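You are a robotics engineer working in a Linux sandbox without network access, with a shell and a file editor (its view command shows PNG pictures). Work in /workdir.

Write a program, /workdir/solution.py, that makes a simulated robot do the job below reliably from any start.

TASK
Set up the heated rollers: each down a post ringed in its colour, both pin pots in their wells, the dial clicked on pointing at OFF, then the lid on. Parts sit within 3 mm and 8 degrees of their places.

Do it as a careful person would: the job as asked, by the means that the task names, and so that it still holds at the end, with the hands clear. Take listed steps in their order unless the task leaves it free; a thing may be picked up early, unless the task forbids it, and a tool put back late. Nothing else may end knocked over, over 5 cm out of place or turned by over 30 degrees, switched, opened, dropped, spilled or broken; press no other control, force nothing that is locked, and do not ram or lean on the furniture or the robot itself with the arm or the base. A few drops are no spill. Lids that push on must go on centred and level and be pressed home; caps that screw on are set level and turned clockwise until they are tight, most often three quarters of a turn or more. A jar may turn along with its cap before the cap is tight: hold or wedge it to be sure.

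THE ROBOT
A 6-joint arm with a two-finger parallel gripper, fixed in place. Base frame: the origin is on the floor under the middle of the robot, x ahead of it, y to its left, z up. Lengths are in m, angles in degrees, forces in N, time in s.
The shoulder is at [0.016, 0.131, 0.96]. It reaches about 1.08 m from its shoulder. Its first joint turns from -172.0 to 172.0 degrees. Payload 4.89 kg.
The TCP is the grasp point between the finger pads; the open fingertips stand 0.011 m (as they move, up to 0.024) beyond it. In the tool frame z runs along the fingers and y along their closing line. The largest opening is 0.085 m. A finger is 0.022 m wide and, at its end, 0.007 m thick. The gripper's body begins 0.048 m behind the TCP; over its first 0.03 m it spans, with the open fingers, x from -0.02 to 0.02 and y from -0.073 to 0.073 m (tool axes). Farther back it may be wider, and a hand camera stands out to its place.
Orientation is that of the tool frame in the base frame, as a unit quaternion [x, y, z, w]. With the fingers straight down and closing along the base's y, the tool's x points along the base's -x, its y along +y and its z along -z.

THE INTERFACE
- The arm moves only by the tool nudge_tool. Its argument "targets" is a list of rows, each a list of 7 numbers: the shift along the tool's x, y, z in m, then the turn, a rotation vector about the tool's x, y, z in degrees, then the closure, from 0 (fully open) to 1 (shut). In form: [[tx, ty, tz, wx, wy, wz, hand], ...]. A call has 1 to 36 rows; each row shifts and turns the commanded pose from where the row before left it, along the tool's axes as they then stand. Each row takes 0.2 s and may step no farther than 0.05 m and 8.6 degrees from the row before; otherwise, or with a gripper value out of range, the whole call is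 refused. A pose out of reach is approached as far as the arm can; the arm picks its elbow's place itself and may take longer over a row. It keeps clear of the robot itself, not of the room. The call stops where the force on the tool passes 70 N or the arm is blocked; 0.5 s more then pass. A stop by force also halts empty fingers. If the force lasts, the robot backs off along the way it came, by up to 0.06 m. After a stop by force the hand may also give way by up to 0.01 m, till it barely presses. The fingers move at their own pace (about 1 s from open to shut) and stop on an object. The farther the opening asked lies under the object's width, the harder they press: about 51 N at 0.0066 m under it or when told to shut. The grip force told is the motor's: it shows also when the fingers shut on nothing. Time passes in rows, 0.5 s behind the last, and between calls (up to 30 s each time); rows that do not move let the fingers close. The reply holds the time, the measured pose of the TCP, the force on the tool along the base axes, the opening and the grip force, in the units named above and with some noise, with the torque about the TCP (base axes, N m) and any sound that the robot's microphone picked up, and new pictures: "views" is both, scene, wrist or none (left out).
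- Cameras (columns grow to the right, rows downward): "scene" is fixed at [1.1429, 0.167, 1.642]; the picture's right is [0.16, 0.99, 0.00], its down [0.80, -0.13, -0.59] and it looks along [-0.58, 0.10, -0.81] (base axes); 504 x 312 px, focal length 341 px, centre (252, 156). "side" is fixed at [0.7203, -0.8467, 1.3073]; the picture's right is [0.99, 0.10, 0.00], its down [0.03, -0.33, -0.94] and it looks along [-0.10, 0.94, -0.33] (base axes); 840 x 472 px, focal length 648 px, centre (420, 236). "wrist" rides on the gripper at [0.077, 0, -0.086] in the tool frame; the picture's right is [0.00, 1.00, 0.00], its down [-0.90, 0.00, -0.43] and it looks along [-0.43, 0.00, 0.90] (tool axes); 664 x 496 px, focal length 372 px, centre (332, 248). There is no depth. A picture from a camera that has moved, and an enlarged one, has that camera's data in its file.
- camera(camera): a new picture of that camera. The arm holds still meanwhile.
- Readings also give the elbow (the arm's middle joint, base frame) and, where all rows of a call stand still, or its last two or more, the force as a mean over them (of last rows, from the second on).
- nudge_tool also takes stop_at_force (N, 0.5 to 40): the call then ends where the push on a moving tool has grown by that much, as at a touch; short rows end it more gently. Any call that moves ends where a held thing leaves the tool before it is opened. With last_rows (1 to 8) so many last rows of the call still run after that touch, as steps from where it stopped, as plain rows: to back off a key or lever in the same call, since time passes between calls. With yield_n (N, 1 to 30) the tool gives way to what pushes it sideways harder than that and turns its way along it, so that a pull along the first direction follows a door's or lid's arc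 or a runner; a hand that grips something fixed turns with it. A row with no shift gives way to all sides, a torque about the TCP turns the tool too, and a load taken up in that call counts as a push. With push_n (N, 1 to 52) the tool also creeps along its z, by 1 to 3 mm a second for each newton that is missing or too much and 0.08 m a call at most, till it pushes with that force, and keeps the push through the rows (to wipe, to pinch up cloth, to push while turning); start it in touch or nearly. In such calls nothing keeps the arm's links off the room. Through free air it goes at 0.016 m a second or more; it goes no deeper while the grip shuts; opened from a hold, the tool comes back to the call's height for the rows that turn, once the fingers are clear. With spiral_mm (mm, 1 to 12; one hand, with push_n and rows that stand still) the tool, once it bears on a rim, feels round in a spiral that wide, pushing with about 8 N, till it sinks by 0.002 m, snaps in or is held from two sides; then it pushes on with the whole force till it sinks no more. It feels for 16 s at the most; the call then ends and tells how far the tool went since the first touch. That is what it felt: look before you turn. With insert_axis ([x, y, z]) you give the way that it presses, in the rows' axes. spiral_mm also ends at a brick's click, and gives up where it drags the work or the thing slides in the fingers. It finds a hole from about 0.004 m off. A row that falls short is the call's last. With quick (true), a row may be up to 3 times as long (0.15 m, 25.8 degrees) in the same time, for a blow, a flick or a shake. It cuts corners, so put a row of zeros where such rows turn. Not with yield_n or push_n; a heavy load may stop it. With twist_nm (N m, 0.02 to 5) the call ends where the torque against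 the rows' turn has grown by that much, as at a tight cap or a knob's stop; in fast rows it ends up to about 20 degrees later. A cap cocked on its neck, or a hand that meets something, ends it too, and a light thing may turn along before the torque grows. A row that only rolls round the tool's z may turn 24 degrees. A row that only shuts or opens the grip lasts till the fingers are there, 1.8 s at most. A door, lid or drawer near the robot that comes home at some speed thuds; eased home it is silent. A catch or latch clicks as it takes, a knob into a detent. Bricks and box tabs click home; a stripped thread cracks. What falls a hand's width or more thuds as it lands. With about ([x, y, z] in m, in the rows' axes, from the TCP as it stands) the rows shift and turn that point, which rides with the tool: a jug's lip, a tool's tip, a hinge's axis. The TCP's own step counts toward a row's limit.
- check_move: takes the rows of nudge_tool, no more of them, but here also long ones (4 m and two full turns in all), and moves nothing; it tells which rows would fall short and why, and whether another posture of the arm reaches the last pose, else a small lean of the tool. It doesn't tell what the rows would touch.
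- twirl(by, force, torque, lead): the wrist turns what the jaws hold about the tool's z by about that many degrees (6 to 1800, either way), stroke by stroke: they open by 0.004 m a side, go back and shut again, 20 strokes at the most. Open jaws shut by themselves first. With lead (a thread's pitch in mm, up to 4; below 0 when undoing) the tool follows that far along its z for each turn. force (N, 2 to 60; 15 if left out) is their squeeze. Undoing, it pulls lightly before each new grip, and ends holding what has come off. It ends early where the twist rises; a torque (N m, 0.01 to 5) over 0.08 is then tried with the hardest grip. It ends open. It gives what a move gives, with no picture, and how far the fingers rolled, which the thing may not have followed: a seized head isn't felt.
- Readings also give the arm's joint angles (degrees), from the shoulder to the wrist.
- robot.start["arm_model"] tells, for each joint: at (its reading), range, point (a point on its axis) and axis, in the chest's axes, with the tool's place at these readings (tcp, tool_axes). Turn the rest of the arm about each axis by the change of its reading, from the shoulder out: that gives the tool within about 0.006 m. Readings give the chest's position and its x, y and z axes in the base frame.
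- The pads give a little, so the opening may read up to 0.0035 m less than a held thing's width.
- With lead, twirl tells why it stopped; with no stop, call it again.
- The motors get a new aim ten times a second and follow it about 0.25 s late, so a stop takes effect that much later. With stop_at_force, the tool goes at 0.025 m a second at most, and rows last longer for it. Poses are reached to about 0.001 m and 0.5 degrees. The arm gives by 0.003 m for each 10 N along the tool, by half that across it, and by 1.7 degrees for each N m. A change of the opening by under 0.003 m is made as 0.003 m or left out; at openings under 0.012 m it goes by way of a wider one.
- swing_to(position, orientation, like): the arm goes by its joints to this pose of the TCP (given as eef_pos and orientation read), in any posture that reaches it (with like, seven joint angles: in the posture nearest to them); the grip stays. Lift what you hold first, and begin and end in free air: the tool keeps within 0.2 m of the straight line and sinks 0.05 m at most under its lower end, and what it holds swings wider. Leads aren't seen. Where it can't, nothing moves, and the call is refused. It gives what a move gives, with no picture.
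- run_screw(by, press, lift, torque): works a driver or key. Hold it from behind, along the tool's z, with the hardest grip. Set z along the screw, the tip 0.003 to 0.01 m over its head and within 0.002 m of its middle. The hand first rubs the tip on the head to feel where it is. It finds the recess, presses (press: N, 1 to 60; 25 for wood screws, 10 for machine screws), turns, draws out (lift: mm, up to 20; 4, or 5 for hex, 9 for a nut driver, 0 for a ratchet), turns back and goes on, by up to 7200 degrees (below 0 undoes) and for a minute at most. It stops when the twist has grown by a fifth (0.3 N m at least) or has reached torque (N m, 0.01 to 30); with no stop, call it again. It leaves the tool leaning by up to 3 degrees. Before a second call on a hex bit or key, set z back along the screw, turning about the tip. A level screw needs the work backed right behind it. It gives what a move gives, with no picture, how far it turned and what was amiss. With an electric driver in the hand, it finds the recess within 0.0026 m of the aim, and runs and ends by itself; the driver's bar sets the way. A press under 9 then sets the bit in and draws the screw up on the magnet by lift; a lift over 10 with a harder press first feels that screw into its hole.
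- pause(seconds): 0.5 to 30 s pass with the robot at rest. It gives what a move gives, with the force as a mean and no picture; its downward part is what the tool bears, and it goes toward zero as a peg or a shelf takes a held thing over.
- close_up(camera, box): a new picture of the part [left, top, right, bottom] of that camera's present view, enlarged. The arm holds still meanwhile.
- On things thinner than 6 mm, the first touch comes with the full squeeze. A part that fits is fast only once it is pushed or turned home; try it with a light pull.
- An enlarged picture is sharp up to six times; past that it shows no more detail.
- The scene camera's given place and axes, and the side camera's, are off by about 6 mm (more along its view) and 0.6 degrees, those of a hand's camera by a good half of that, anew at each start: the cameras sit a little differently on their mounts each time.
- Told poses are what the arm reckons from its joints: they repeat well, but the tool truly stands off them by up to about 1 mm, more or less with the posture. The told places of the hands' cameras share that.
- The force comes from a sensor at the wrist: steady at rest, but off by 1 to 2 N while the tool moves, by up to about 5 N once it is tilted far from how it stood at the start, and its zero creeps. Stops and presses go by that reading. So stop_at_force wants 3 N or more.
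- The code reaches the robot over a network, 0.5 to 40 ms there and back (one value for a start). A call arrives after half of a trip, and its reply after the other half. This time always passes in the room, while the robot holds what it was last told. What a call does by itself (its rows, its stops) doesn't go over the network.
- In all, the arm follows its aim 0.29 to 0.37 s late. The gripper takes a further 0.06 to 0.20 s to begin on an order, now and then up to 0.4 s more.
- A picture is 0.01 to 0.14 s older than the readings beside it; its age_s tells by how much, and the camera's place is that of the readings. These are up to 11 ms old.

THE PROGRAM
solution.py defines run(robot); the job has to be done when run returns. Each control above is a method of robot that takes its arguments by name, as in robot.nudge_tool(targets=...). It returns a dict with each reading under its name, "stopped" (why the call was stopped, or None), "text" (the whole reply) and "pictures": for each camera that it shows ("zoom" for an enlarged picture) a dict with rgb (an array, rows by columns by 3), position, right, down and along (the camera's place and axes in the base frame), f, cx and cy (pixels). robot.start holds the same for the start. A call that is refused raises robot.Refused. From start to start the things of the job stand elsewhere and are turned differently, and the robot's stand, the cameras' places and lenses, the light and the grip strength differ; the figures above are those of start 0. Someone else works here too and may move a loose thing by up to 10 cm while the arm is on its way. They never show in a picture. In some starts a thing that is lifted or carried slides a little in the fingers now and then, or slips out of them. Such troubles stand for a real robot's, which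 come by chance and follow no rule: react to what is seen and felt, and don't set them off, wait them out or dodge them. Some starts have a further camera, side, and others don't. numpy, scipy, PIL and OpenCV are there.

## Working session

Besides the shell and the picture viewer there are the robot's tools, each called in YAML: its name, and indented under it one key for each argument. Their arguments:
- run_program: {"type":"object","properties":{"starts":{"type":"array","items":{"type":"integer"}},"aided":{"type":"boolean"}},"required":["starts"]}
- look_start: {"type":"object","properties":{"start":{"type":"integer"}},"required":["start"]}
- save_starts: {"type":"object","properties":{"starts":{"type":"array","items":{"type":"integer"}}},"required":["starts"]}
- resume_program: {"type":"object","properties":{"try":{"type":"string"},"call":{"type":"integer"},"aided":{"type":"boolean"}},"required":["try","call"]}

Start 0 reads:
time: 0.0
eef_pos: [0.3999, 0.2544, 1.0407]
orientation: [0.0, 1.0, 0.0, 0.0]
force: [0.0, 0.0, 0.0]
moment: [0.0, 0.0, 0.0]
width: 0.0851
grip_force: 0.0
joint angles: [18.4, -10.5, 0.0, 114.5, 104.1, 90.0, 18.4]
elbow: [-0.015, -0.0181, 1.3781]
chest position: [0.0, -0.0001, 0.9599]
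chest axes: [[1.0, 0.0, 0.0], [0.0, 1.0, 0.0], [0.0, 0.0, 1.0]]
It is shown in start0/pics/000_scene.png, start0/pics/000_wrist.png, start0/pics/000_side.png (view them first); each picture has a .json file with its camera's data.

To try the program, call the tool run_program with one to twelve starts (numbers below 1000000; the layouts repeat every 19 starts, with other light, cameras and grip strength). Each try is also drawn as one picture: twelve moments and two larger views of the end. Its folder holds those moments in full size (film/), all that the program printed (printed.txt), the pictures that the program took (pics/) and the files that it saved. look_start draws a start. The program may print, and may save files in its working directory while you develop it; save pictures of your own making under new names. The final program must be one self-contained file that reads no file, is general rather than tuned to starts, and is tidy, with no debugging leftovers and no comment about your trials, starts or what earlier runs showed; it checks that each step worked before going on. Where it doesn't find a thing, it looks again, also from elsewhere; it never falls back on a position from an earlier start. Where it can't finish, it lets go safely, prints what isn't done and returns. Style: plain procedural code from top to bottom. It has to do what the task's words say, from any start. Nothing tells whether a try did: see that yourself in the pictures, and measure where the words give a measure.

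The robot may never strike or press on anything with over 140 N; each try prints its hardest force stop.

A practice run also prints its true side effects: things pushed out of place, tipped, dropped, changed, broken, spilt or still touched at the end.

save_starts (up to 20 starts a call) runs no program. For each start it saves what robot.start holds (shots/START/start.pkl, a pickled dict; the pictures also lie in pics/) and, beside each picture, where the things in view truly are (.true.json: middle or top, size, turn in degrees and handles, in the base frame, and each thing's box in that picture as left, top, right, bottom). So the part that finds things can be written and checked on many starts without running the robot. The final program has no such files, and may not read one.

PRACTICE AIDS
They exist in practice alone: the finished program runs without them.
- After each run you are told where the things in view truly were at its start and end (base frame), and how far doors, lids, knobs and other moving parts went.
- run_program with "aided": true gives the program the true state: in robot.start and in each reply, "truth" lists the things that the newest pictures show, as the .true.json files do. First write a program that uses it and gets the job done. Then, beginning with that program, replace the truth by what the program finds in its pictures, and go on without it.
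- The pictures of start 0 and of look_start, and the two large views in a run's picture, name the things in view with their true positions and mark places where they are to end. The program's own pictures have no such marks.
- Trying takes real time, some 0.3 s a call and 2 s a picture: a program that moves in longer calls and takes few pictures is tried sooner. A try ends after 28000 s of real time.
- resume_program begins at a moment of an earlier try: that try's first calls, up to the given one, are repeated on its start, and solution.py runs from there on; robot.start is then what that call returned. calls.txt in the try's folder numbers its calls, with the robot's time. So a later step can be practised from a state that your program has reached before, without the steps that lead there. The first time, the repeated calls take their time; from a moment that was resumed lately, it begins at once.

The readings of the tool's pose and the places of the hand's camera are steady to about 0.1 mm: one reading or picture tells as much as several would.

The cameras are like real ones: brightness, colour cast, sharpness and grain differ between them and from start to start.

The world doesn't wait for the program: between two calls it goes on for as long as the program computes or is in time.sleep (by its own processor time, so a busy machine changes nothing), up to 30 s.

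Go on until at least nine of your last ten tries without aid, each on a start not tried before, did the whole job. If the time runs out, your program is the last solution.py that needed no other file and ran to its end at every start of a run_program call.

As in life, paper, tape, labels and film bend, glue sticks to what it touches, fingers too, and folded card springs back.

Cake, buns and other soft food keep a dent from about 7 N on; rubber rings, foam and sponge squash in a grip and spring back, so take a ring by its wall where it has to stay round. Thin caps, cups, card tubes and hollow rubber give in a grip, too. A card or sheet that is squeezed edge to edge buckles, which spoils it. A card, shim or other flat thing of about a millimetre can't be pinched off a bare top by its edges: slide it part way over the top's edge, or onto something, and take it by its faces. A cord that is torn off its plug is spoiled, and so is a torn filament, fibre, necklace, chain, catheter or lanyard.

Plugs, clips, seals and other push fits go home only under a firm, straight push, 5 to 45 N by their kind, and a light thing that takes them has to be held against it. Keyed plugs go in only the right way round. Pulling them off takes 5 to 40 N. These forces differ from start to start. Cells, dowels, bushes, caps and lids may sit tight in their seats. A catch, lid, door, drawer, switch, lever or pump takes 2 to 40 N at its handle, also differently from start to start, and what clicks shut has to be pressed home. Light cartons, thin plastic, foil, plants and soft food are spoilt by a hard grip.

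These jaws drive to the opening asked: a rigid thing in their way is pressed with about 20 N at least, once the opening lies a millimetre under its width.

```bash
cd /workdir; ls -laR . | head -50; cat start0/pics/*.json; nproc; python3 -V
```

```text
.:
total 16
drwxr-xr-x  4 agent agent 4096 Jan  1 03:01 .
drwxr-xr-x 22 root  root  4096 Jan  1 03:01 ..
drwxr-xr-x  2 agent agent 4096 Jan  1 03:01 pics
drwxr-xr-x  3 agent agent 4096 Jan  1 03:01 start0

./pics:
total 8
drwxr-xr-x 2 agent agent 4096 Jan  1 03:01 .
drwxr-xr-x 4 agent agent 4096 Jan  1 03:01 ..

./start0:
total 12
drwxr-xr-x 3 agent agent 4096 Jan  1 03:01 .
drwxr-xr-x 4 agent agent 4096 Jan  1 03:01 ..
drwxr-xr-x 2 agent agent 4096 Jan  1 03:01 pics

./start0/pics:
total 1336
drwxr-xr-x 2 agent agent   4096 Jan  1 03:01 .
drwxr-xr-x 3 agent agent   4096 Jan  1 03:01 ..
-rw-r--r-- 1 agent agent    195 Jan  1  1970 000_scene.json
-rw-r--r-- 1 agent agent 296743 Jan  1  1970 000_scene.png
-rw-r--r-- 1 agent agent    198 Jan  1  1970 000_side.json
-rw-r--r-- 1 agent agent 556370 Jan  1  1970 000_side.png
-rw-r--r-- 1 agent agent    195 Jan  1  1970 000_wrist.json
-rw-r--r-- 1 agent agent 490735 Jan  1  1970 000_wrist.png
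{"position": [1.1429, 0.167, 1.642], "right": [0.1638, 0.9865, 0.0], "down": [0.7984, -0.1325, -0.5874], "along": [-0.5794, 0.0962, -0.8093], "f": 341.1, "cx": 252.0, "cy": 156.0, "age_s": 0.027}{"position": [0.7203, -0.8467, 1.3073], "right": [0.9949, 0.1011, 0.0], "down": [0.0332, -0.3271, -0.9444], "along": [-0.0954, 0.9396, -0.3287], "f": 648.4, "cx": 420.0, "cy": 236.0, "age_s": 0.031}{"position": [0.3235, 0.2548, 1.1273], "right": [0.0002, 1.0, 0.0006], "down": [0.9027, -0.0004, 0.4303], "along": [0.4303, 0.0005, -0.9027], "f": 371.5, "cx": 332.0, "cy": 248.0, "age_s": 0.052}2
Python 3.13.15
```

View /workdir/start0/pics/000_scene.png

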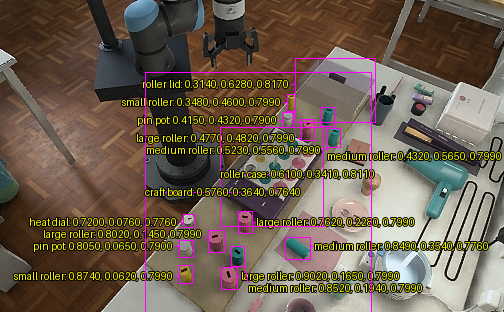

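View /workdir/start0/pics/000_wrist.png

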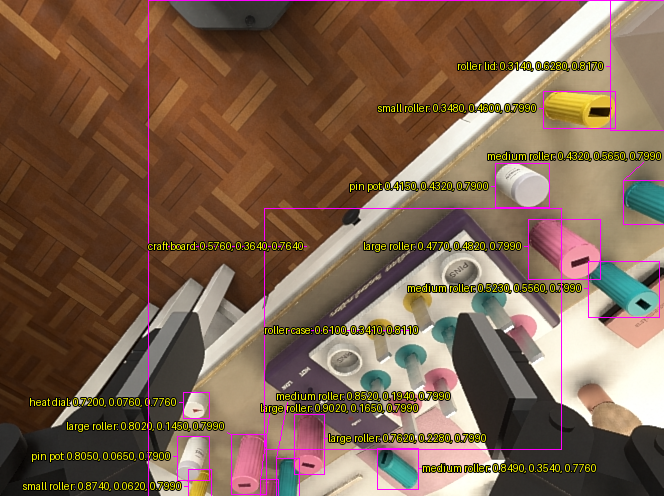

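View /workdir/start0/pics/000_side.png

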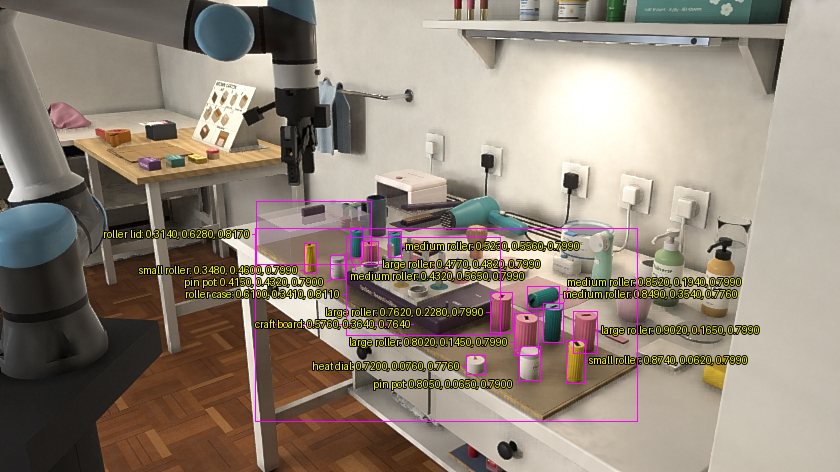

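save_starts:
  starts: [0,1,2,3,4,5,6,7,8,9,10,11,12,13,14,15,16,17,18]

```text
shots/0: start.pkl, pics/000_scene.true.json, pics/000_wrist.true.json, pics/000_side.true.json
shots/1: start.pkl, pics/000_scene.true.json, pics/000_wrist.true.json, pics/000_side.true.json
shots/2: start.pkl, pics/000_scene.true.json, pics/000_wrist.true.json, pics/000_side.true.json
shots/3: start.pkl, pics/000_scene.true.json, pics/000_wrist.true.json, pics/000_side.true.json
shots/4: start.pkl, pics/000_scene.true.json, pics/000_wrist.true.json, pics/000_side.true.json
shots/5: start.pkl, pics/000_scene.true.json, pics/000_wrist.true.json, pics/000_side.true.json
shots/6: start.pkl, pics/000_scene.true.json, pics/000_wrist.true.json, pics/000_side.true.json
shots/7: start.pkl, pics/000_scene.true.json, pics/000_wrist.true.json, pics/000_side.true.json
shots/8: start.pkl, pics/000_scene.true.json, pics/000_wrist.true.json, pics/000_side.true.json
shots/9: start.pkl, pics/000_scene.true.json, pics/000_wrist.true.json, pics/000_side.true.json
shots/10: start.pkl, pics/000_scene.true.json, pics/000_wrist.true.json, pics/000_side.true.json
shots/11: start.pkl, pics/000_scene.true.json, pics/000_wrist.true.json, pics/000_side.true.json
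shots/12: start.pkl, pics/000_scene.true.json, pics/000_wrist.true.json, pics/000_side.true.json
shots/13: start.pkl, pics/000_scene.true.json, pics/000_wrist.true.json, pics/000_side.true.json
shots/14: start.pkl, pics/000_scene.true.json, pics/000_wrist.true.json, pics/000_side.true.json
shots/15: start.pkl, pics/000_scene.true.json, pics/000_wrist.true.json, pics/000_side.true.json
shots/16: start.pkl, pics/000_scene.true.json, pics/000_wrist.true.json, pics/000_side.true.json
shots/17: start.pkl, pics/000_scene.true.json, pics/000_wrist.true.json, pics/000_side.true.json
shots/18: start.pkl, pics/000_scene.true.json, pics/000_wrist.true.json, pics/000_side.true.json
```

```bash
cd /workdir; ls -R shots/0 shots/1; cat shots/0/pics/000_scene.true.json; echo; python3 -c "
import pickle
s=pickle.load(open('shots/0/start.pkl','rb'))
for k,v in s.items():
    if k=='pictures':
        for c,p in v.items(): print(c,{a:(b if a!='rgb' else b.shape) for a,b in p.items()})
    else: print(k,v)
"
```

```text
shots/0:
pics
start.pkl

shots/0/pics:
000_scene.json
000_scene.png
000_scene.true.json
000_side.json
000_side.png
000_side.true.json
000_wrist.json
000_wrist.png
000_wrist.true.json

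shots/1:
pics
start.pkl

shots/1/pics:
000_scene.json
000_scene.png
000_scene.true.json
000_side.json
000_side.png
000_side.true.json
000_wrist.json
000_wrist.png
000_wrist.true.json
{"time_s": 0.0, "things": [{"name": "large roller", "centre": [0.762, 0.228, 0.799], "size": [0.036, 0.036, 0.062], "yaw": 72.0, "tilt": 0, "foot_top_z": [0.768, 0.83], "box": [238, 211, 252, 233]}, {"name": "large roller", "centre": [0.802, 0.145, 0.799], "size": [0.036, 0.036, 0.062], "yaw": -85.0, "tilt": 0, "foot_top_z": [0.768, 0.83], "box": [208, 230, 224, 252]}, {"name": "large roller", "centre": [0.902, 0.165, 0.799], "size": [0.036, 0.036, 0.062], "yaw": -168.0, "tilt": 0, "foot_top_z": [0.768, 0.83], "box": [221, 267, 237, 289]}, {"name": "large roller", "centre": [0.477, 0.482, 0.799], "size": [0.036, 0.036, 0.062], "yaw": -68.0, "tilt": 0, "foot_top_z": [0.768, 0.83], "box": [301, 119, 314, 140]}, {"name": "medium roller", "centre": [0.523, 0.556, 0.799], "size": [0.03, 0.03, 0.062], "yaw": 58.0, "tilt": 0, "foot_top_z": [0.768, 0.83], "box": [327, 128, 340, 147]}, {"name": "medium roller", "centre": [0.432, 0.565, 0.799], "size": [0.03, 0.03, 0.062], "yaw": -111.0, "tilt": 0, "foot_top_z": [0.768, 0.83], "box": [321, 107, 334, 126]}, {"name": "medium roller", "centre": [0.849, 0.354, 0.776], "size": [0.03, 0.03, 0.062], "yaw": 133.0, "tilt": 90, "foot_top_z": [0.754, 0.797], "box": [285, 237, 310, 259]}, {"name": "medium roller", "centre": [0.852, 0.194, 0.799], "size": [0.03, 0.03, 0.062], "yaw": 40.0, "tilt": 0, "foot_top_z": [0.768, 0.83], "box": [231, 246, 244, 266]}, {"name": "small roller", "centre": [0.348, 0.46, 0.799], "size": [0.024, 0.024, 0.062], "yaw": -90.0, "tilt": 0, "foot_top_z": [0.768, 0.83], "box": [287, 94, 295, 111]}, {"name": "small roller", "centre": [0.874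, 0.062, 0.799], "size": [0.024, 0.024, 0.062], "yaw": 105.0, "tilt": 0, "foot_top_z": [0.768, 0.83], "box": [179, 265, 192, 283]}, {"name": "pin pot", "centre": [0.415, 0.432, 0.79], "size": [0.03, 0.03, 0.045], "yaw": -45.0, "tilt": 0, "foot_top_z": [0.768, 0.813], "box": [283, 112, 293, 127]}, {"name": "pin pot", "centre": [0.805, 0.065, 0.79], "size": [0.03, 0.03, 0.045], "yaw": -137.0, "tilt": 0, "foot_top_z": [0.768, 0.813], "box": [179, 240, 193, 257]}, {"name": "roller lid", "centre": [0.314, 0.628, 0.817], "size": [0.222, 0.166, 0.098], "yaw": 45.0, "tilt": 0, "foot_top_z": [0.768, 0.866], "box": [295, 57, 375, 122]}, {"name": "heat dial", "centre": [0.72, 0.076, 0.776], "size": [0.03, 0.03, 0.017], "yaw": 6.0, "tilt": 0, "foot_top_z": [0.768, 0.785], "box": [183, 214, 194, 227]}, {"name": "roller case", "centre": [0.61, 0.341, 0.811], "size": [0.3, 0.18, 0.087], "yaw": -45.0, "tilt": 0, "foot_top_z": [0.768, 0.855], "box": [220, 127, 323, 226]}, {"name": "craft board", "centre": [0.576, 0.364, 0.764], "size": [0.92, 0.235, 0.008], "yaw": -45.0, "tilt": 0, "foot_top_z": [0.76, 0.768], "box": [145, 72, 371, 312]}]}
stopped None
text time: 0.0
eef_pos: [0.3999, 0.2544, 1.0407]
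orientation: [0.0, 1.0, 0.0, 0.0]
force: [0.0, 0.0, 0.0]
moment: [0.0, 0.0, 0.0]
width: 0.0851
grip_force: 0.0
joint angles: [18.4, -10.5, 0.0, 114.5, 104.1, 90.0, 18.4]
elbow: [-0.015, -0.0181, 1.3781]
chest position: [0.0, -0.0001, 0.9599]
chest axes: [[1.0, 0.0, 0.0], [0.0, 1.0, 0.0], [0.0, 0.0, 1.0]]
time 0.0
eef_pos [0.3999, 0.2544, 1.0407]
orientation [0.0, 1.0, 0.0, 0.0]
force [0.0, 0.0, 0.0]
moment [0.0, 0.0, 0.0]
width 0.0851
grip_force 0.0
joint angles [18.4, -10.5, 0.0, 114.5, 104.1, 90.0, 18.4]
elbow [-0.015, -0.0181, 1.3781]
chest position [0.0, -0.0001, 0.9599]
chest axes [[1.0, 0.0, 0.0], [0.0, 1.0, 0.0], [0.0, 0.0, 1.0]]
scene {'position': array([1.1429, 0.167 , 1.642 ]), 'right': array([0.1638, 0.9865, 0.    ]), 'down': array([ 0.7984, -0.1325, -0.5874]), 'along': array([-0.5794,  0.0962, -0.8093]), 'f': 341.1, 'cx': 252.0, 'cy': 156.0, 'age_s': 0.027, 'rgb': (312, 504, 3)}
wrist {'position': array([0.3235, 0.2548, 1.1273]), 'right': array([2.e-04, 1.e+00, 6.e-04]), 'down': array([ 9.027e-01, -4.000e-04,  4.303e-01]), 'along': array([ 4.303e-01,  5.000e-04, -9.027e-01]), 'f': 371.5, 'cx': 332.0, 'cy': 248.0, 'age_s': 0.052, 'rgb': (496, 664, 3)}
side {'position': array([ 0.7203, -0.8467,  1.3073]), 'right': array([0.9949, 0.1011, 0.    ]), 'down': array([ 0.0332, -0.3271, -0.9444]), 'along': array([-0.0954,  0.9396, -0.3287]), 'f': 648.4, 'cx': 420.0, 'cy': 236.0, 'age_s': 0.031, 'rgb': (472, 840, 3)}
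arm_model {'at': [18.41, -10.46, 0.0, 114.54, 104.06, 89.99, 18.4], 'range': [[-170.0, 170.0], [-95.0, 112.0], [0.0, 0.0], [2.0, 164.0], [-66.0, 273.0], [-170.0, 170.0], [-175.0, 175.0]], 'point': [[0.06, 0.0, 0.0], [0.0164, 0.1309, 0.0], [0.0164, 0.1309, 0.0], [-0.0154, -0.0177, 0.4179], [0.3453, 0.1024, 0.3226], [0.3052, 0.2229, 0.3226], [0.4, 0.2545, 0.2225]], 'axis': [[0.0, 0.0, 1.0], [-0.3159, 0.9488, 0.0], [0.0, 0.0, 0.0], [-0.3159, 0.9488, 0.0], [0.3159, -0.9488, 0.0], [-0.9488, -0.3159, 0.0004], [-0.0004, 0.0, -1.0]], 'slides': [False, False, False, False, False, False, False], 'tcp': [0.4, 0.2545, 0.0805], 'tool_axes': [[-1.0, -0.0002, 0.0004], [-0.0002, 1.0, 0.0], [-0.0004, 0.0, -1.0]]}
```

```bash
cd /workdir; python3 -c "
import json,pickle
for i in range(19):
    s=pickle.load(open(f'shots/{i}/start.pkl','rb'))
    print('START',i,s['eef_pos'],s['orientation'],s['chest position'],s['joint angles'],list(s['pictures']),[ (c,p['rgb'].shape,p['f']) for c,p in s['pictures'].items()], s['pictures']['scene']['position'])
    seen={}
    for c in ['scene','wrist','side']:
        try: t=json.load(open(f'shots/{i}/pics/000_{c}.true.json'))
        except: continue
        for th in t['things']:
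            seen[(th['name'],tuple(th['centre']))]=th
    for k,th in sorted(seen.items()):
        print('   ',th['name'],th['centre'],th['size'],th['yaw'],th['tilt'],th['foot_top_z'], {a:b for a,b in th.items() if a not in ('name','centre','size','yaw','tilt','foot_top_z','box')})
" > all_truth.txt; head -c 28000 all_truth.txt
```

```text
START 0 [0.3999, 0.2544, 1.0407] [0.0, 1.0, 0.0, 0.0] [0.0, -0.0001, 0.9599] [18.4, -10.5, 0.0, 114.5, 104.1, 90.0, 18.4] ['scene', 'wrist', 'side'] [('scene', (312, 504, 3), 341.1), ('wrist', (496, 664, 3), 371.5), ('side', (472, 840, 3), 648.4)] [1.1429 0.167  1.642 ]
    craft board [0.576, 0.364, 0.764] [0.92, 0.235, 0.008] -45.0 0 [0.76, 0.768] {}
    heat dial [0.72, 0.076, 0.776] [0.03, 0.03, 0.017] 6.0 0 [0.768, 0.785] {}
    large roller [0.477, 0.482, 0.799] [0.036, 0.036, 0.062] -68.0 0 [0.768, 0.83] {}
    large roller [0.762, 0.228, 0.799] [0.036, 0.036, 0.062] 72.0 0 [0.768, 0.83] {}
    large roller [0.802, 0.145, 0.799] [0.036, 0.036, 0.062] -85.0 0 [0.768, 0.83] {}
    large roller [0.902, 0.165, 0.799] [0.036, 0.036, 0.062] -168.0 0 [0.768, 0.83] {}
    medium roller [0.432, 0.565, 0.799] [0.03, 0.03, 0.062] -111.0 0 [0.768, 0.83] {}
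    medium roller [0.523, 0.556, 0.799] [0.03, 0.03, 0.062] 58.0 0 [0.768, 0.83] {}
    medium roller [0.849, 0.354, 0.776] [0.03, 0.03, 0.062] 133.0 90 [0.754, 0.797] {}
    medium roller [0.852, 0.194, 0.799] [0.03, 0.03, 0.062] 40.0 0 [0.768, 0.83] {}
    pin pot [0.415, 0.432, 0.79] [0.03, 0.03, 0.045] -45.0 0 [0.768, 0.813] {}
    pin pot [0.805, 0.065, 0.79] [0.03, 0.03, 0.045] -137.0 0 [0.768, 0.813] {}
    roller case [0.61, 0.341, 0.811] [0.3, 0.18, 0.087] -45.0 0 [0.768, 0.855] {}
    roller lid [0.314, 0.628, 0.817] [0.222, 0.166, 0.098] 45.0 0 [0.768, 0.866] {}
    small roller [0.348, 0.46, 0.799] [0.024, 0.024, 0.062] -90.0 0 [0.768, 0.83] {}
    small roller [0.874, 0.062, 0.799] [0.024, 0.024, 0.062] 105.0 0 [0.768, 0.83] {}
START 1 [0.0898, 0.5532, 1.0848] [0.0, 1.0, 0.0, 0.0] [0.0, 0.0001, 0.9601] [72.9, 6.7, 0.0, 91.4, 98.1, 90.0, 72.9] ['scene', 'wrist', 'side'] [('scene', (312, 504, 3), 304.2), ('wrist', (496, 664, 3), 371.5), ('side', (472, 840, 3), 648.4)] [0.3608 1.1665 1.6016]
    heat dial [0.696, 0.24, 0.776] [0.03, 0.03, 0.017] -118.0 0 [0.768, 0.785] {}
    large roller [0.43, 0.659, 0.799] [0.036, 0.036, 0.062] -35.0 0 [0.768, 0.83] {}
    large roller [0.693, 0.342, 0.799] [0.036, 0.036, 0.062] 57.0 0 [0.768, 0.83] {}
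    large roller [0.786, 0.349, 0.799] [0.036, 0.036, 0.062] -80.0 0 [0.768, 0.83] {}
    large roller [0.896, 0.285, 0.799] [0.036, 0.036, 0.062] 141.0 0 [0.768, 0.83] {}
    medium roller [0.421, 0.783, 0.799] [0.03, 0.03, 0.062] -78.0 0 [0.768, 0.83] {}
    medium roller [0.492, 0.748, 0.799] [0.03, 0.03, 0.062] 171.0 0 [0.768, 0.83] {}
    medium roller [0.805, 0.427, 0.799] [0.03, 0.03, 0.062] -60.0 0 [0.768, 0.83] {}
    medium roller [0.861, 0.38, 0.799] [0.03, 0.03, 0.062] -12.0 0 [0.768, 0.83] {}
    pin pot [0.351, 0.598, 0.79] [0.03, 0.03, 0.045] 53.0 0 [0.768, 0.813] {}
    pin pot [0.808, 0.204, 0.79] [0.03, 0.03, 0.045] -89.0 0 [0.768, 0.813] {}
    roller lid [0.278, 0.804, 0.817] [0.222, 0.166, 0.098] 45.0 0 [0.768, 0.866] {}
    small roller [0.305, 0.671, 0.799] [0.024, 0.024, 0.062] -53.0 0 [0.768, 0.83] {}
    small roller [0.828, 0.298, 0.799] [0.024, 0.024, 0.062] 46.0 0 [0.768, 0.83] {}
START 2 [0.5333, 0.31, 1.066] [0.0, 1.0, -0.001, 0.0] [0.0, -0.0001, 0.96] [19.6, 8.7, 0.0, 91.9, 100.6, 90.1, 19.6] ['scene', 'wrist', 'side'] [('scene', (312, 504, 3), 428.6), ('wrist', (496, 664, 3), 371.5), ('side', (472, 840, 3), 642.8)] [-0.5158  0.7067  1.9084]Traceback (most recent call last):
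  File "<string>", line 13, in <module>
    print('   ',th['name'],th['centre'],th['size'],th['yaw'],th['tilt'],th['foot_top_z'], {a:b for a,b in th.items() if a not in ('name','centre','size','yaw','tilt','foot_top_z','box')})
                                        ~~^^^^^^^^
KeyError: 'size'
```

```bash
cd /workdir; mkdir -p v; python3 -c "
from PIL import Image
import pickle
ims=[Image.fromarray(pickle.load(open(f'shots/{i}/start.pkl','rb'))['pictures']['scene']['rgb']) for i in range(19)]
for k,rng in enumerate([range(0,9),range(9,19)]):
    W=Image.new('RGB',(504*3,312*4 if k else 312*3))
    for j,i in enumerate(rng): W.paste(ims[i],((j%3)*504,(j//3)*312))
    W.save(f'v/scenes{k}.png')
"
```

```text
(no output)
```

View /workdir/v/scenes0.png

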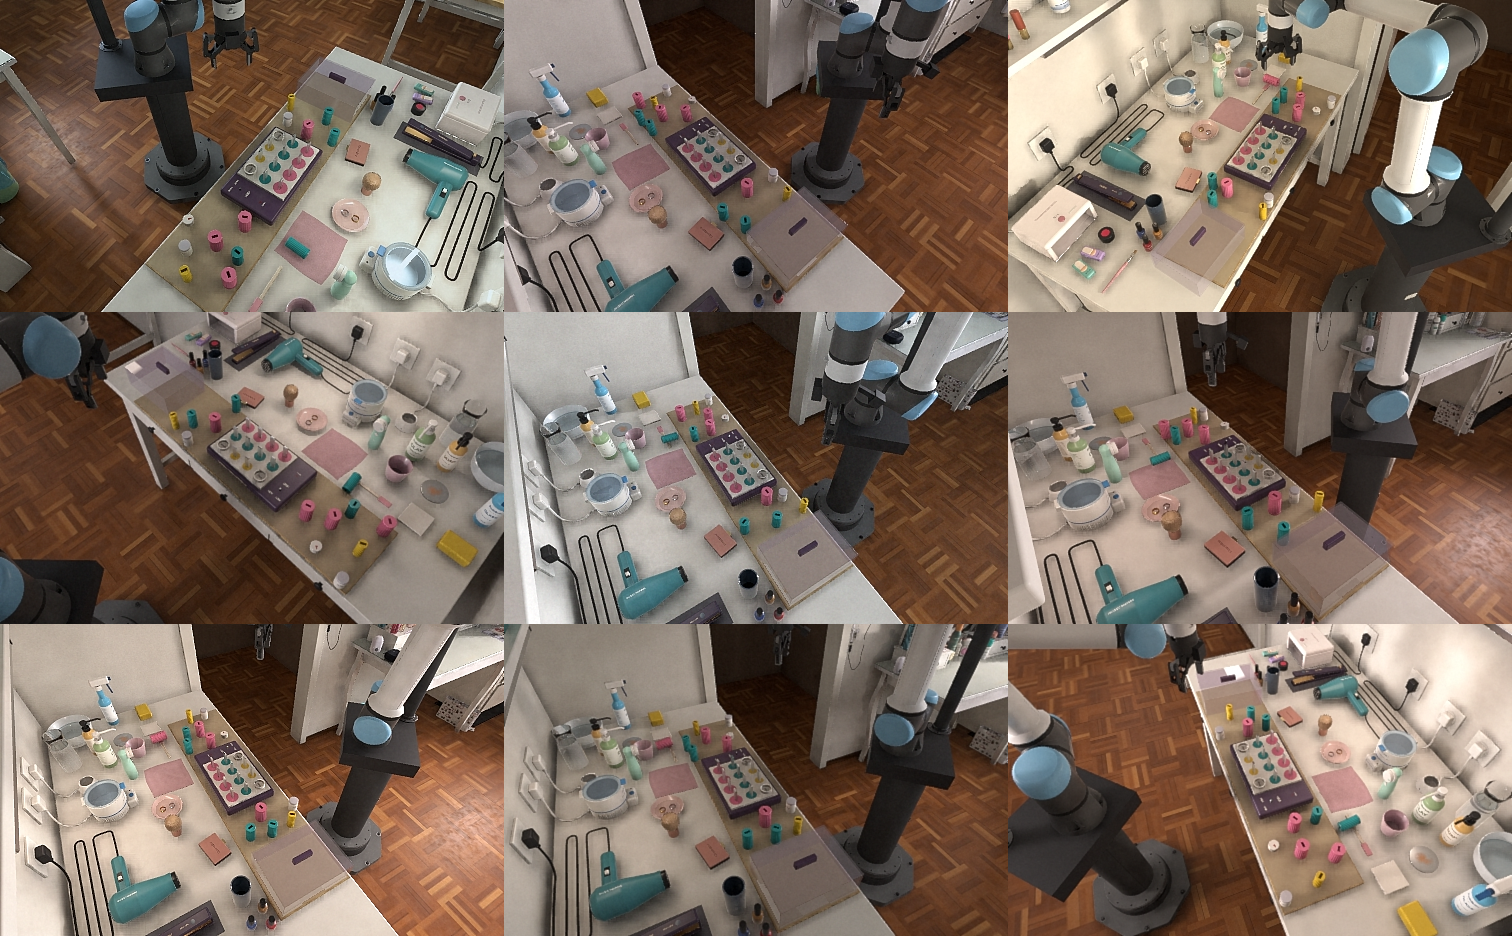

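```bash
cd /workdir; cat > tab.py <<'E'
import json,pickle,sys
import numpy as np
def truth(i):
    seen={}
    for c in ['scene','wrist','side']:
        try: t=json.load(open(f'shots/{i}/pics/000_{c}.true.json'))
        except: continue
        for th in t['things']:
            seen[(th['name'],tuple(th.get('centre',th.get('top',[0]))))]=th
    return [th for k,th in sorted(seen.items())]
if __name__=='__main__':
  for i in range(19):
    s=pickle.load(open(f'shots/{i}/start.pkl','rb'))
    print('START',i,s['eef_pos'],s['chest position'][2],s['joint angles'],[ (c,p['rgb'].shape[:2],p['f']) for c,p in s['pictures'].items()], s['pictures']['scene']['position'])
    T=truth(i)
    out=[]
    for th in T:
        if 'size' not in th: out.append(str(th)); continue
        n=''.join(w[0] for w in th['name'].split())
        if th['name'] in('roller case','craft board','roller lid'): n=th['name']
        out.append(f"{n}{th['centre']} y{th['yaw']:.0f}"+(f" TILT{th['tilt']} {th['foot_top_z']}" if th['tilt'] else ''))
    print('   ','; '.join(out).replace('0.','.').replace(', ',','))
E
python3 tab.py
```

```text
START 0 [0.3999, 0.2544, 1.0407] 0.9599 [18.4, -10.5, 0.0, 114.5, 104.1, 90.0, 18.4] [('scene', (312, 504), 341.1), ('wrist', (496, 664), 371.5), ('side', (472, 840), 648.4)] [1.1429 0.167  1.642 ]
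    craft board[.576,.364,.764] y-45; hd[.72,.076,.776] y6; lr[.477,.482,.799] y-68; lr[.762,.228,.799] y72; lr[.802,.145,.799] y-85; lr[.902,.165,.799] y-168; mr[.432,.565,.799] y-111; mr[.523,.556,.799] y58; mr[.849,.354,.776] y133 TILT90 [.754,.797]; mr[.852,.194,.799] y40; pp[.415,.432,.79] y-45; pp[.805,.065,.79] y-137; roller case[.61,.341,.811] y-45; roller lid[.314,.628,.817] y45; sr[.348,.46,.799] y-90; sr[.874,.062,.799] y105
START 1 [0.0898, 0.5532, 1.0848] 0.9601 [72.9, 6.7, 0.0, 91.4, 98.1, 90.0, 72.9] [('scene', (312, 504), 304.2), ('wrist', (496, 664), 371.5), ('side', (472, 840), 648.4)] [0.3608 1.1665 1.6016]
    hd[.696,.24,.776] y-118; lr[.43,.659,.799] y-35; lr[.693,.342,.799] y57; lr[.786,.349,.799] y-80; lr[.896,.285,.799] y141; mr[.421,.783,.799] y-78; mr[.492,.748,.799] y171; mr[.805,.427,.799] y-60; mr[.861,.38,.799] y-12; pp[.351,.598,.79] y53; pp[.808,.204,.79] y-89; roller lid[.278,.804,.817] y45; sr[.305,.671,.799] y-53; sr[.828,.298,.799] y46
START 2 [0.5333, 0.31, 1.066] 0.96 [19.6, 8.7, 0.0, 91.9, 100.6, 90.1, 19.6] [('scene', (312, 504), 428.6), ('wrist', (496, 664), 371.5), ('side', (472, 840), 642.8)] [-0.5158  0.7067  1.9084]
    {'name': 'face brush head','centre': [.781,.448,.874],'moves': 'turns','axis': [-.71,-.71,.0],'pivot': [.788,.455,.874],'now': .0,'shut_open': [.0,36.0],'box': [339,146,355,165]}; hd[.576,.13,.776] y-95; lr[.301,.554,.799] y106; lr[.565,.214,.799] y-80; lr[.625,.18,.799] y-85; lr[.801,.237,.778] y131 TILT90 [.755,.801]; mr[.271,.609,.799] y137; mr[.34,.592,.799] y135; mr[.625,.279,.799] y-60; mr[.675,.229,.799] y40; pp[.221,.439,.79] y-117; pp[.592,.063,.79] y-62; roller case[.433,.377,.811] y-45; roller lid[.12,.681,.817] y130; sr[.181,.471,.799] y-10; sr[.721,.147,.799] y-27
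START 3 [0.2025, 0.4082, 1.1103] 0.9599 [52.7, -10.9, 0.0, 104.6, 93.7, 90.0, 52.7] [('scene', (312, 504), 361.0), ('wrist', (496, 664), 371.5), ('side', (472, 840), 535.8)] [ 0.5476 -0.1831  1.6762]
    hd[.719,.182,.776] y179; lr[.43,.588,.799] y-35; lr[.699,.275,.799] y151; lr[.767,.251,.799] y-85; lr[.907,.232,.799] y-91; mr[.354,.603,.799] y-42; mr[.492,.673,.799] y-53; mr[.824,.282,.799] y-127; mr[.841,.38,.778] y155 TILT83 [.755,.802]; pp[.346,.528,.79] y-39; pp[.771,.091,.79] y161; roller lid[.243,.78,.817] y136; sr[.298,.595,.799] y28; sr[.827,.17,.799] y-18
START 4 [0.222, 0.4679, 1.1211] 0.96 [55.2, -2.0, 0.0, 95.1, 93.0, 90.0, 55.2] [('scene', (312, 504), 290.1), ('wrist', (496, 664), 371.5), ('side', (472, 840), 533.7)] [0.2661 1.0045 1.6162]
    craft board[.47,.4,.764] y-45; hd[.616,.138,.776] y0; lr[.359,.491,.799] y-45; lr[.647,.229,.799] y-20; lr[.677,.167,.799] y143; lr[.795,.18,.799] y25; mr[.309,.567,.799] y0; mr[.401,.613,.799] y68; mr[.696,.279,.799] y-60; mr[.793,.304,.779] y-62 TILT81 [.755,.804]; pp[.309,.468,.79] y-45; pp[.718,.055,.79] y-127; roller case[.504,.377,.811] y-45; roller lid[.208,.663,.817] y45; sr[.235,.497,.799] y-50; sr[.746,.13,.799] y-75
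START 5 [0.5353, 0.2312, 1.0424] 0.9601 [11.3, 4.3, 0.0, 100.4, 104.7, 90.0, 11.2] [('scene', (312, 504), 326.1), ('wrist', (496, 664), 371.5), ('side', (472, 840), 612.2)] [0.2636 1.105  1.4562]
    craft board[.435,.364,.764] y-45; hd[.566,.092,.776] y174; lr[.324,.482,.799] y-35; lr[.611,.194,.799] y-20; lr[.683,.163,.799] y-109; lr[.761,.185,.799] y-3; mr[.289,.583,.799] y124; mr[.386,.549,.799] y36; mr[.709,.216,.799] y155; mr[.726,.321,.776] y134 TILT90 [.755,.797]; pp[.274,.432,.79] y-45; pp[.661,.046,.79] y-45; roller case[.468,.341,.811] y-45; roller lid[.172,.628,.817] y45; sr[.206,.456,.799] y174; sr[.689,.076,.799] y139
START 6 [0.5082, 0.03, 1.1073] 0.9601 [-13.5, -8.4, 0.0, 103.0, 94.6, 90.0, -13.5] [('scene', (312, 504), 288.6), ('wrist', (496, 664), 371.5), ('side', (472, 840), 593.0)] [0.2822 0.9968 1.5854]
    hd[.645,.13,.776] y-140; lr[.394,.482,.799] y-35; lr[.674,.204,.799] y34; lr[.743,.149,.799] y-52; lr[.899,.223,.783] y-43 TILT90 [.759,.806]; mr[.345,.531,.799] y0; mr[.406,.562,.799] y59; mr[.747,.258,.799] y-22; mr[.781,.194,.799] y40; pp[.3,.415,.79] y-144; pp[.771,.035,.79] y-38; roller case[.539,.341,.811] y-45; roller lid[.243,.628,.817] y45; sr[.295,.482,.799] y10; sr[.82,.081,.799] y43
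START 7 [0.5586, -0.0439, 1.0569] 0.9599 [-20.5, 0.0, 0.0, 102.7, 102.6, 90.0, -20.5] [('scene', (312, 504), 305.5), ('wrist', (496, 664), 371.5), ('side', (472, 840), 648.4)] [0.2416 1.0904 1.4941]
    hd[.717,.13,.776] y-95; lr[.43,.517,.799] y-35; lr[.689,.218,.799] y116; lr[.794,.192,.799] y-155; lr[.941,.273,.782] y-48 TILT97 [.753,.81]; mr[.38,.567,.799] y0; mr[.45,.61,.799] y-131; mr[.784,.312,.799] y-50; mr[.84,.264,.799] y61; pp[.372,.437,.79] y155; pp[.76,.046,.79] y-162; roller lid[.278,.663,.817] y45; sr[.331,.517,.799] y10; sr[.857,.156,.799] y-4
START 8 [0.2375, 0.4137, 1.0398] 0.96 [49.5, -6.6, 0.0, 111.5, 104.8, 90.0, 49.4] [('scene', (312, 504), 318.8), ('wrist', (496, 664), 371.5), ('side', (472, 840), 634.4)] [ 0.7305 -0.2041  1.6232]
    craft board[.47,.4,.764] y-45; hd[.617,.15,.776] y-121; lr[.359,.517,.799] y-35; lr[.647,.229,.799] y-20; lr[.694,.163,.799] y139; lr[.784,.192,.799] y-78; mr[.34,.583,.799] y175; mr[.408,.567,.799] y-110; mr[.696,.279,.799] y-60; mr[.792,.307,.78] y83 TILT81 [.758,.801]; pp[.276,.459,.79] y-92; pp[.702,.025,.79] y-20; roller case[.504,.377,.811] y-45; roller lid[.204,.67,.817] y-139; sr[.264,.561,.799] y170; sr[.763,.103,.799] y80
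START 9 [0.1317, 0.5906, 1.0274] 0.9599 [70.0, 13.8, 0.0, 91.5, 105.3, 90.0, 70.0] [('scene', (312, 504), 373.1), ('wrist', (496, 664), 371.5), ('side', (472, 840), 585.7)] [ 0.6557 -0.3832  1.5048]
    hd[.552,.094,.776] y-77; lr[.343,.486,.799] y19; lr[.593,.199,.799] y126; lr[.661,.145,.799] y-85; lr[.805,.144,.799] y-87; mr[.3,.559,.799] y156; mr[.397,.564,.799] y51; mr[.682,.282,.799] y68; mr[.697,.211,.799] y130; npc[.216,.791,.799] y-57; npc[.247,.757,.799] y-43; pp[.279,.467,.79] y-67; pp[.643,.035,.79] y-109; roller lid[.172,.628,.817] y45; sr[.225,.506,.799] y105; sr[.692,.086,.799] y20
START 10 [0.122, 0.4394, 1.028] 0.96 [64.4, -7.1, 0.0, 113.7, 106.6, 90.0, 64.4] [('scene', (312, 504), 271.3), ('wrist', (496, 664), 371.5), ('side', (472, 840), 648.4)] [0.0445 0.797  1.6774]
    craft board[.435,.364,.764] y-45; hd[.578,.122,.776] y179; lr[.322,.465,.799] y-52; lr[.611,.194,.799] y-20; lr[.661,.145,.799] y-85; lr[.751,.126,.799] y132; mr[.274,.531,.799] y0; mr[.346,.542,.799] y7; mr[.684,.25,.799] y21; mr[.791,.244,.779] y155 TILT82 [.755,.803]; npc[.247,.757,.799] y-43; pp[.274,.432,.79] y-45; pp[.695,.022,.79] y-116; roller lid[.172,.628,.817] y45; sr[.237,.466,.799] y22; sr[.69,.099,.799] y135
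START 11 [0.4316, -0.024, 1.0233] 0.9601 [-24.7, -18.1, 0.0, 122.7, 104.7, 90.1, -24.8] [('scene', (312, 504), 370.1), ('wrist', (496, 664), 371.5), ('side', (472, 840), 648.4)] [-0.2735  0.7095  1.4926]
    hd[.782,.156,.776] y34; lr[.5,.517,.799] y-35; lr[.788,.23,.799] y-20; lr[.838,.18,.799] y-85; lr[.939,.135,.799] y-119; mr[.47,.593,.799] y68; mr[.55,.567,.799] y-110; mr[.857,.275,.799] y-10; mr[.887,.23,.799] y40; pp[.443,.481,.79] y-151; pp[.846,.064,.79] y-135; roller lid[.316,.68,.817] y-52; sr[.375,.512,.799] y58; sr[.885,.11,.799] y164
START 12 [0.35, 0.4266, 1.022] 0.9601 [40.7, 3.4, 0.0, 104.4, 107.8, 90.0, 40.6] [('scene', (312, 504), 363.9), ('wrist', (496, 664), 371.5), ('side', (472, 840), 606.4)] [1.132  0.4218 1.7289]
    craft board[.612,.47,.764] y-45; hd[.765,.167,.776] y-96; lr[.5,.588,.799] y-35; lr[.766,.261,.799] y-46; lr[.85,.243,.799] y100; lr[.973,.269,.799] y-93; mr[.451,.638,.799] y0; mr[.568,.67,.799] y5; mr[.896,.431,.776] y-49 TILT90 [.76,.792]; mr[.915,.331,.799] y-91; pp[.451,.539,.79] y-45; pp[.809,.118,.79] y143; roller case[.645,.447,.811] y-45; roller lid[.329,.758,.817] y-28; sr[.401,.588,.799] y10; sr[.903,.156,.799] y92
START 13 [0.3964, 0.4059, 1.0395] 0.9601 [35.6, 4.2, 0.0, 100.9, 105.1, 90.0, 35.6] [('scene', (312, 504), 340.8), ('wrist', (496, 664), 371.5), ('side', (472, 840), 648.4)] [0.4077 1.1806 1.4594]
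    craft board[.505,.435,.764] y-45; hd[.682,.166,.776] y-95; lr[.394,.553,.799] y-35; lr[.682,.265,.799] y-20; lr[.731,.215,.799] y-85; lr[.83,.215,.799] y25; mr[.345,.602,.799] y0; mr[.406,.63,.799] y89; mr[.746,.349,.799] y110; mr[.788,.282,.799] y-90; pp[.345,.503,.79] y-45; pp[.739,.098,.79] y101; roller case[.539,.412,.811] y-45; roller lid[.243,.698,.817] y45; sr[.285,.541,.799] y-48; sr[.781,.166,.799] y-75
START 14 [0.5296, 0.0598, 1.0768] 0.9601 [-9.2, -4.3, 0.0, 103.8, 99.4, 90.0, -9.2] [('scene', (312, 504), 428.6), ('wrist', (496, 664), 371.5), ('side', (472, 840), 648.4)] [-0.3749  0.9371  1.6575]
    hd[.788,.176,.776] y173; lr[.536,.553,.799] y-35; lr[.823,.265,.799] y-20; lr[.873,.215,.799] y-85; lr[1.06,.263,.778] y-48 TILT90 [.757,.799]; mr[.499,.591,.799] y48; mr[.585,.602,.799] y-110; mr[.869,.296,.799] y59; mr[.944,.196,.799] y116; pp[.486,.503,.79] y-45; pp[.883,.1,.79] y-59; roller lid[.384,.698,.817] y45; sr[.412,.557,.799] y-112; sr[.941,.131,.799] y-69
START 15 [0.4381, 0.2329, 1.052] 0.9599 [14.1, -8.0, 0.0, 110.8, 102.8, 90.0, 14.1] [('scene', (312, 504), 287.2), ('wrist', (496, 664), 371.5), ('side', (472, 840), 639.4)] [0.0229 0.9553 1.5524]
    craft board[.506,.435,.764] y-45; hd[.643,.154,.776] y106; lr[.433,.583,.799] y-132; lr[.682,.265,.799] y-20; lr[.732,.215,.799] y-85; lr[.83,.215,.799] y25; mr[.381,.657,.799] y-98; mr[.505,.64,.785] y-32 TILT69 [.754,.816]; mr[.762,.326,.799] y31; mr[.805,.296,.799] y-96; pp[.33,.512,.79] y109; pp[.738,.091,.79] y125; roller case[.539,.412,.811] y-45; roller lid[.243,.698,.817] y45; sr[.295,.553,.799] y10; sr[.801,.173,.799] y-115
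START 16 [0.5565, 0.0682, 1.0331] 0.9601 [-7.7, 0.9, 0.0, 105.4, 106.3, 90.0, -7.7] [('scene', (312, 504), 376.5), ('wrist', (496, 664), 371.5), ('side', (472, 840), 633.5)] [-0.3079  0.5899  1.4202]
    craft board[.541,.4,.764] y-45; hd[.684,.108,.776] y138; lr[.43,.517,.799] y-35; lr[.717,.229,.799] y-20; lr[.75,.171,.799] y-124; lr[.832,.141,.799] y62; mr[.367,.589,.799] y-62; mr[.457,.571,.799] y40; mr[.767,.279,.799] y-60; mr[.823,.249,.799] y-126; pp[.38,.468,.79] y-45; pp[.759,.031,.79] y110; roller case[.575,.377,.811] y-45; roller lid[.278,.663,.817] y45; sr[.307,.513,.799] y-85; sr[.804,.077,.799] y10
START 17 [0.6376, 0.0002, 1.1134] 0.96 [-13.4, 9.6, 0.0, 83.9, 93.5, 90.0, -13.4] [('scene', (312, 504), 279.3), ('wrist', (496, 664), 371.5), ('side', (472, 840), 642.0)] [0.2077 0.9414 1.5905]
    hd[.653,.001,.776] y126; lr[.37,.378,.799] y-27; lr[.67,.077,.799] y4; lr[.734,.051,.799] y47; lr[.856,.073,.799] y171; mr[.308,.434,.799] y-169; mr[.463,.536,.788] y-12 TILT61 [.755,.822]; mr[.759,.12,.799] y-120; mr[.77,.19,.799] y-101; pp[.308,.351,.79] y-128; pp[.733,-.06,.79] y16; roller case[.539,.27,.811] y-45; roller lid[.234,.576,.817] y136; sr[.234,.422,.799] y43; sr[.786,-.018,.799] y78
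START 18 [0.6282, 0.0895, 1.0336] 0.96 [-4.5, 10.9, 0.0, 94.1, 105.0, 90.0, -4.6] [('scene', (312, 504), 329.5), ('wrist', (496, 664), 371.5), ('side', (472, 840), 604.3)] [1.0014 0.3123 1.6622]
    hd[.586,.067,.776] y166; lr[.323,.482,.799] y-35; lr[.593,.168,.799] y-48; lr[.675,.176,.799] y0; lr[.804,.145,.799] y-105; ms[.791,.255,.763] y-45; mr[.242,.516,.799] y26; mr[.371,.557,.799] y-9; mr[.66,.273,.799] y-154; mr[.766,.266,.78] y-53 TILT80 [.758,.802]; pp[.267,.398,.79] y-32; pp[.652,.006,.79] y68; roller case[.468,.341,.811] y-45; roller lid[.172,.628,.817] y45; sr[.206,.458,.799] y-84; sr[.675,.06,.799] y155
```

```bash
cd /workdir; cat > lib0.py <<'E'
import numpy as np, pickle
from scipy.spatial.transform import Rotation as Rot
def pose(r): return np.array(r['eef_pos']), Rot.from_quat(r['orientation']).as_matrix()
def down(yaw, lean=0.0):
    """tool pointing down; camera side (tool +x) toward direction yaw+180; lean tilts about tool y"""
    R=Rot.from_euler('z',yaw,degrees=True).as_matrix()@np.diag([-1.,1,-1])
    return R@Rot.from_euler('y',lean,degrees=True).as_matrix()
def rows_to(p0,R0,p1,R1,hand,step=0.045,dang=8.0):
    rv=Rot.from_matrix(R0.T@R1).as_rotvec()
    n=int(max(1,np.ceil(np.linalg.norm(p1-p0)/step),np.ceil(np.degrees(np.linalg.norm(rv))/dang)))
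    rows=[];R=R0
    for i in range(n):
        rows.append(list(R.T@(p1-p0)/n)+list(np.degrees(rv)/n)+[hand])
        R=R@Rot.from_rotvec(rv/n).as_matrix()
    return [[float(x) for x in r] for r in rows]
E
cat > solution.py <<'E'
import sys; sys.path.insert(0,'/workdir')
from lib0 import *
from PIL import Image
def run(robot):
    r=robot.start
    T=r['truth']
    print(type(T), T if isinstance(T,dict) else T[:2])
    def go(p,R,views=None):
        nonlocal r
        p0,R0=pose(r)
        kw={'views':views} if views else {}
        r=robot.nudge_tool(targets=rows_to(p0,R0,np.array(p),R,0),**kw)
        print(np.round(np.array(r['eef_pos'])-p,4), r['stopped'], r['joint angles'], r['time'])
        return r
    def look(name,target,h,yaw,lean=25.5,boxes=()):
        R=down(yaw,lean)
        along=R@np.array([-0.43,0,0.9027])
        c=np.array(target)-along*h
        go(c-R@np.array([0.077,0,-0.086]),R,'wrist')
        out=[r]
        for b in boxes: out.append(robot.close_up(camera='wrist',box=b))
        pickle.dump(out,open(name+'.pkl','wb'))
    go([0.45,0.3,1.1],down(45))
    look('case',[0.61,0.341,0.8],0.28,45,boxes=[[100,80,340,260],[330,80,570,260],[100,230,340,410],[330,230,570,410]])
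    print(r['text'])
    look('case2',[0.61,0.341,0.8],0.28,45,lean=-15,boxes=[[100,80,340,300],[330,80,570,300]])
    look('right',[0.8,0.15,0.8],0.28,45,boxes=[[180,130,480,360]])
    look('dial',[0.72,0.076,0.78],0.2,45,boxes=[[272,198,392,298]])
    look('dial2',[0.72,0.076,0.78],0.2,45,lean=-15,boxes=[[272,198,392,298]])
    look('lying',[0.849,0.354,0.776],0.25,45,boxes=[[252,188,412,308]])
    look('lying2',[0.849,0.354,0.776],0.25,-45,lean=-10,boxes=[[252,188,412,308]])
    go([0.45,0.3,1.1],down(45))
    look('left',[0.42,0.5,0.8],0.3,45,boxes=[[180,130,480,360]])
    look('lid',[0.314,0.628,0.85],0.3,45,boxes=[[180,130,480,360]])
    look('lid2',[0.314,0.628,0.82],0.35,45,lean=-15,boxes=[[130,100,530,400]])
E
```

```text
(no output)
```

run_program:
  starts: [0]
  aided: true

```text
start 0: the program ran to its end; ended at 26 s after 26 calls; force stops 0; side effects: none; picture: runs/002_start0/film.png
truly, at the start (base frame, m): large roller middle [0.762, 0.228, 0.799], turned 72.0 degrees; large roller middle [0.802, 0.145, 0.799], turned -85.0 degrees; large roller middle [0.902, 0.165, 0.799], turned -168.0 degrees; large roller middle [0.477, 0.482, 0.799], turned -68.0 degrees; medium roller middle [0.523, 0.556, 0.799], turned 58.0 degrees; medium roller middle [0.432, 0.565, 0.799], turned -111.0 degrees; medium roller middle [0.849, 0.354, 0.776], turned 133.0 degrees; medium roller middle [0.852, 0.194, 0.799], turned 40.0 degrees; small roller middle [0.348, 0.46, 0.799], turned -90.0 degrees; small roller middle [0.874, 0.062, 0.799], turned 105.0 degrees; pin pot middle [0.415, 0.432, 0.79], turned -45.0 degrees; pin pot middle [0.805, 0.065, 0.79], turned -137.0 degrees; roller lid middle [0.314, 0.628, 0.817], turned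 45.0 degrees; heat dial middle [0.72, 0.076, 0.776], turned 6.0 degrees; roller case middle [0.61, 0.341, 0.811], turned -45.0 degrees; craft board middle [0.576, 0.364, 0.764], turned -45.0 degrees
truly, at the end (base frame, m): large roller middle [0.762, 0.228, 0.799], turned 72.0 degrees; large roller middle [0.802, 0.145, 0.799], turned -85.0 degrees; large roller middle [0.902, 0.165, 0.799], turned -168.0 degrees; large roller middle [0.477, 0.482, 0.799], turned -68.0 degrees; medium roller middle [0.523, 0.556, 0.799], turned 58.0 degrees; medium roller middle [0.432, 0.565, 0.799], turned -111.0 degrees; medium roller middle [0.849, 0.354, 0.776], turned 133.0 degrees; medium roller middle [0.852, 0.194, 0.799], turned 40.0 degrees; small roller middle [0.348, 0.46, 0.799], turned -90.0 degrees; small roller middle [0.874, 0.062, 0.799], turned 105.0 degrees; pin pot middle [0.415, 0.432, 0.79], turned -45.0 degrees; pin pot middle [0.805, 0.065, 0.79], turned -137.0 degrees; roller lid middle [0.314, 0.628, 0.817], turned 45.0 degrees; heat dial middle [0.72, 0.076, 0.776], turned 6.0 degrees; nail polish cap middle [0.388, 0.757, 0.799], turned -43.0 degrees; nail polish cap middle [0.357, 0.791, 0.799], turned -57.0 degrees
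truly, parts that move: face brush head turns from 0 (shut) to 360 (open) degrees: 0 at the start, 0 to 0 on the way, 0 at the end; right bench drawer slides from 0 (shut) to 280 (open) mm: 0 at the start, 0 to 0 on the way, 0 at the end; palette lid turns from 0 (shut) to 115 (open) degrees: -0 at the start, -0 to -0 on the way, -0 at the end
<class 'list'> [{'name': 'large roller', 'centre': [0.762, 0.228, 0.799], 'size': [0.036, 0.036, 0.062], 'yaw': 72.0, 'tilt': 0, 'foot_top_z': [0.768, 0.83]}, {'name': 'large roller', 'centre': [0.802, 0.145, 0.799], 'size': [0.036, 0.036, 0.062], 'yaw': -85.0, 'tilt': 0, 'foot_top_z': [0.768, 0.83]}]
[ 0.0001  0.0004 -0.0001] None [21.9, -2.1, 0.0, 98.4, 96.3, 90.2, -23.2] 1.9
[ 0.      0.0002 -0.0009] None [24.1, 42.7, 0.0, 53.9, 72.6, 98.5, -19.1] 3.8
time: 3.8
eef_pos: [0.6331, 0.3643, 0.9683]
orientation: [-0.374, 0.901, -0.081, -0.203]
force: [-0.7, -0.5, -0.9]
moment: [0.04, -0.05, 0.03]
width: 0.0851
grip_force: 0.1
joint angles: [24.1, 42.7, 0.0, 53.9, 72.6, 98.5, -19.1]
elbow: [0.32, 0.1239, 1.2731]
joints allow a turn about the tool's z of: [190.0, -150.0]
chest position: [0.0001, -0.0001, 0.9599]
chest axes: [[1.0, 0.0, -0.0001], [0.0, 1.0, 0.0], [0.0001, 0.0, 1.0]]
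[-0.0004 -0.0001  0.001 ] None [12.7, 8.5, 0.0, 115.3, 136.5, 82.3, -31.4] 5.7
[ 0.      0.0001 -0.0009] None [7.6, 65.2, 0.0, 12.3, 56.8, 105.0, -34.7] 8.0
[-0.      0.0003  0.0007] None [2.9, 45.4, 0.0, 64.9, 90.9, 106.8, -39.0] 9.5
[ 0.0002 -0.0007 -0.0002] None [-12.3, 25.3, 0.0, 105.5, 139.0, 77.6, -56.5] 11.4
[-0.0373 -0.0688 -0.0097] None [14.9, 73.9, 0.0, 3.6, 63.0, 98.3, -29.0] 13.9
[-0.0003 -0.0003  0.0005] None [21.2, 53.0, 0.0, 48.2, 105.5, 99.3, 66.0] 17.0
[ 0.0012 -0.0014  0.0006] None [21.6, -2.2, 0.0, 98.3, 96.1, 90.0, -23.5] 20.2
[-0.0021  0.0003 -0.0005] None [42.5, 37.9, 0.0, 58.8, 70.7, 91.4, -2.6] 22.1
[-0.0001 -0.0007  0.0012] None [54.6, 47.5, 0.0, 34.6, 57.2, 86.0, 8.6] 23.6
[-0.     -0.0002 -0.001 ] None [61.2, 3.9, 0.0, 109.2, 127.8, 94.2, 15.9] 25.5
```

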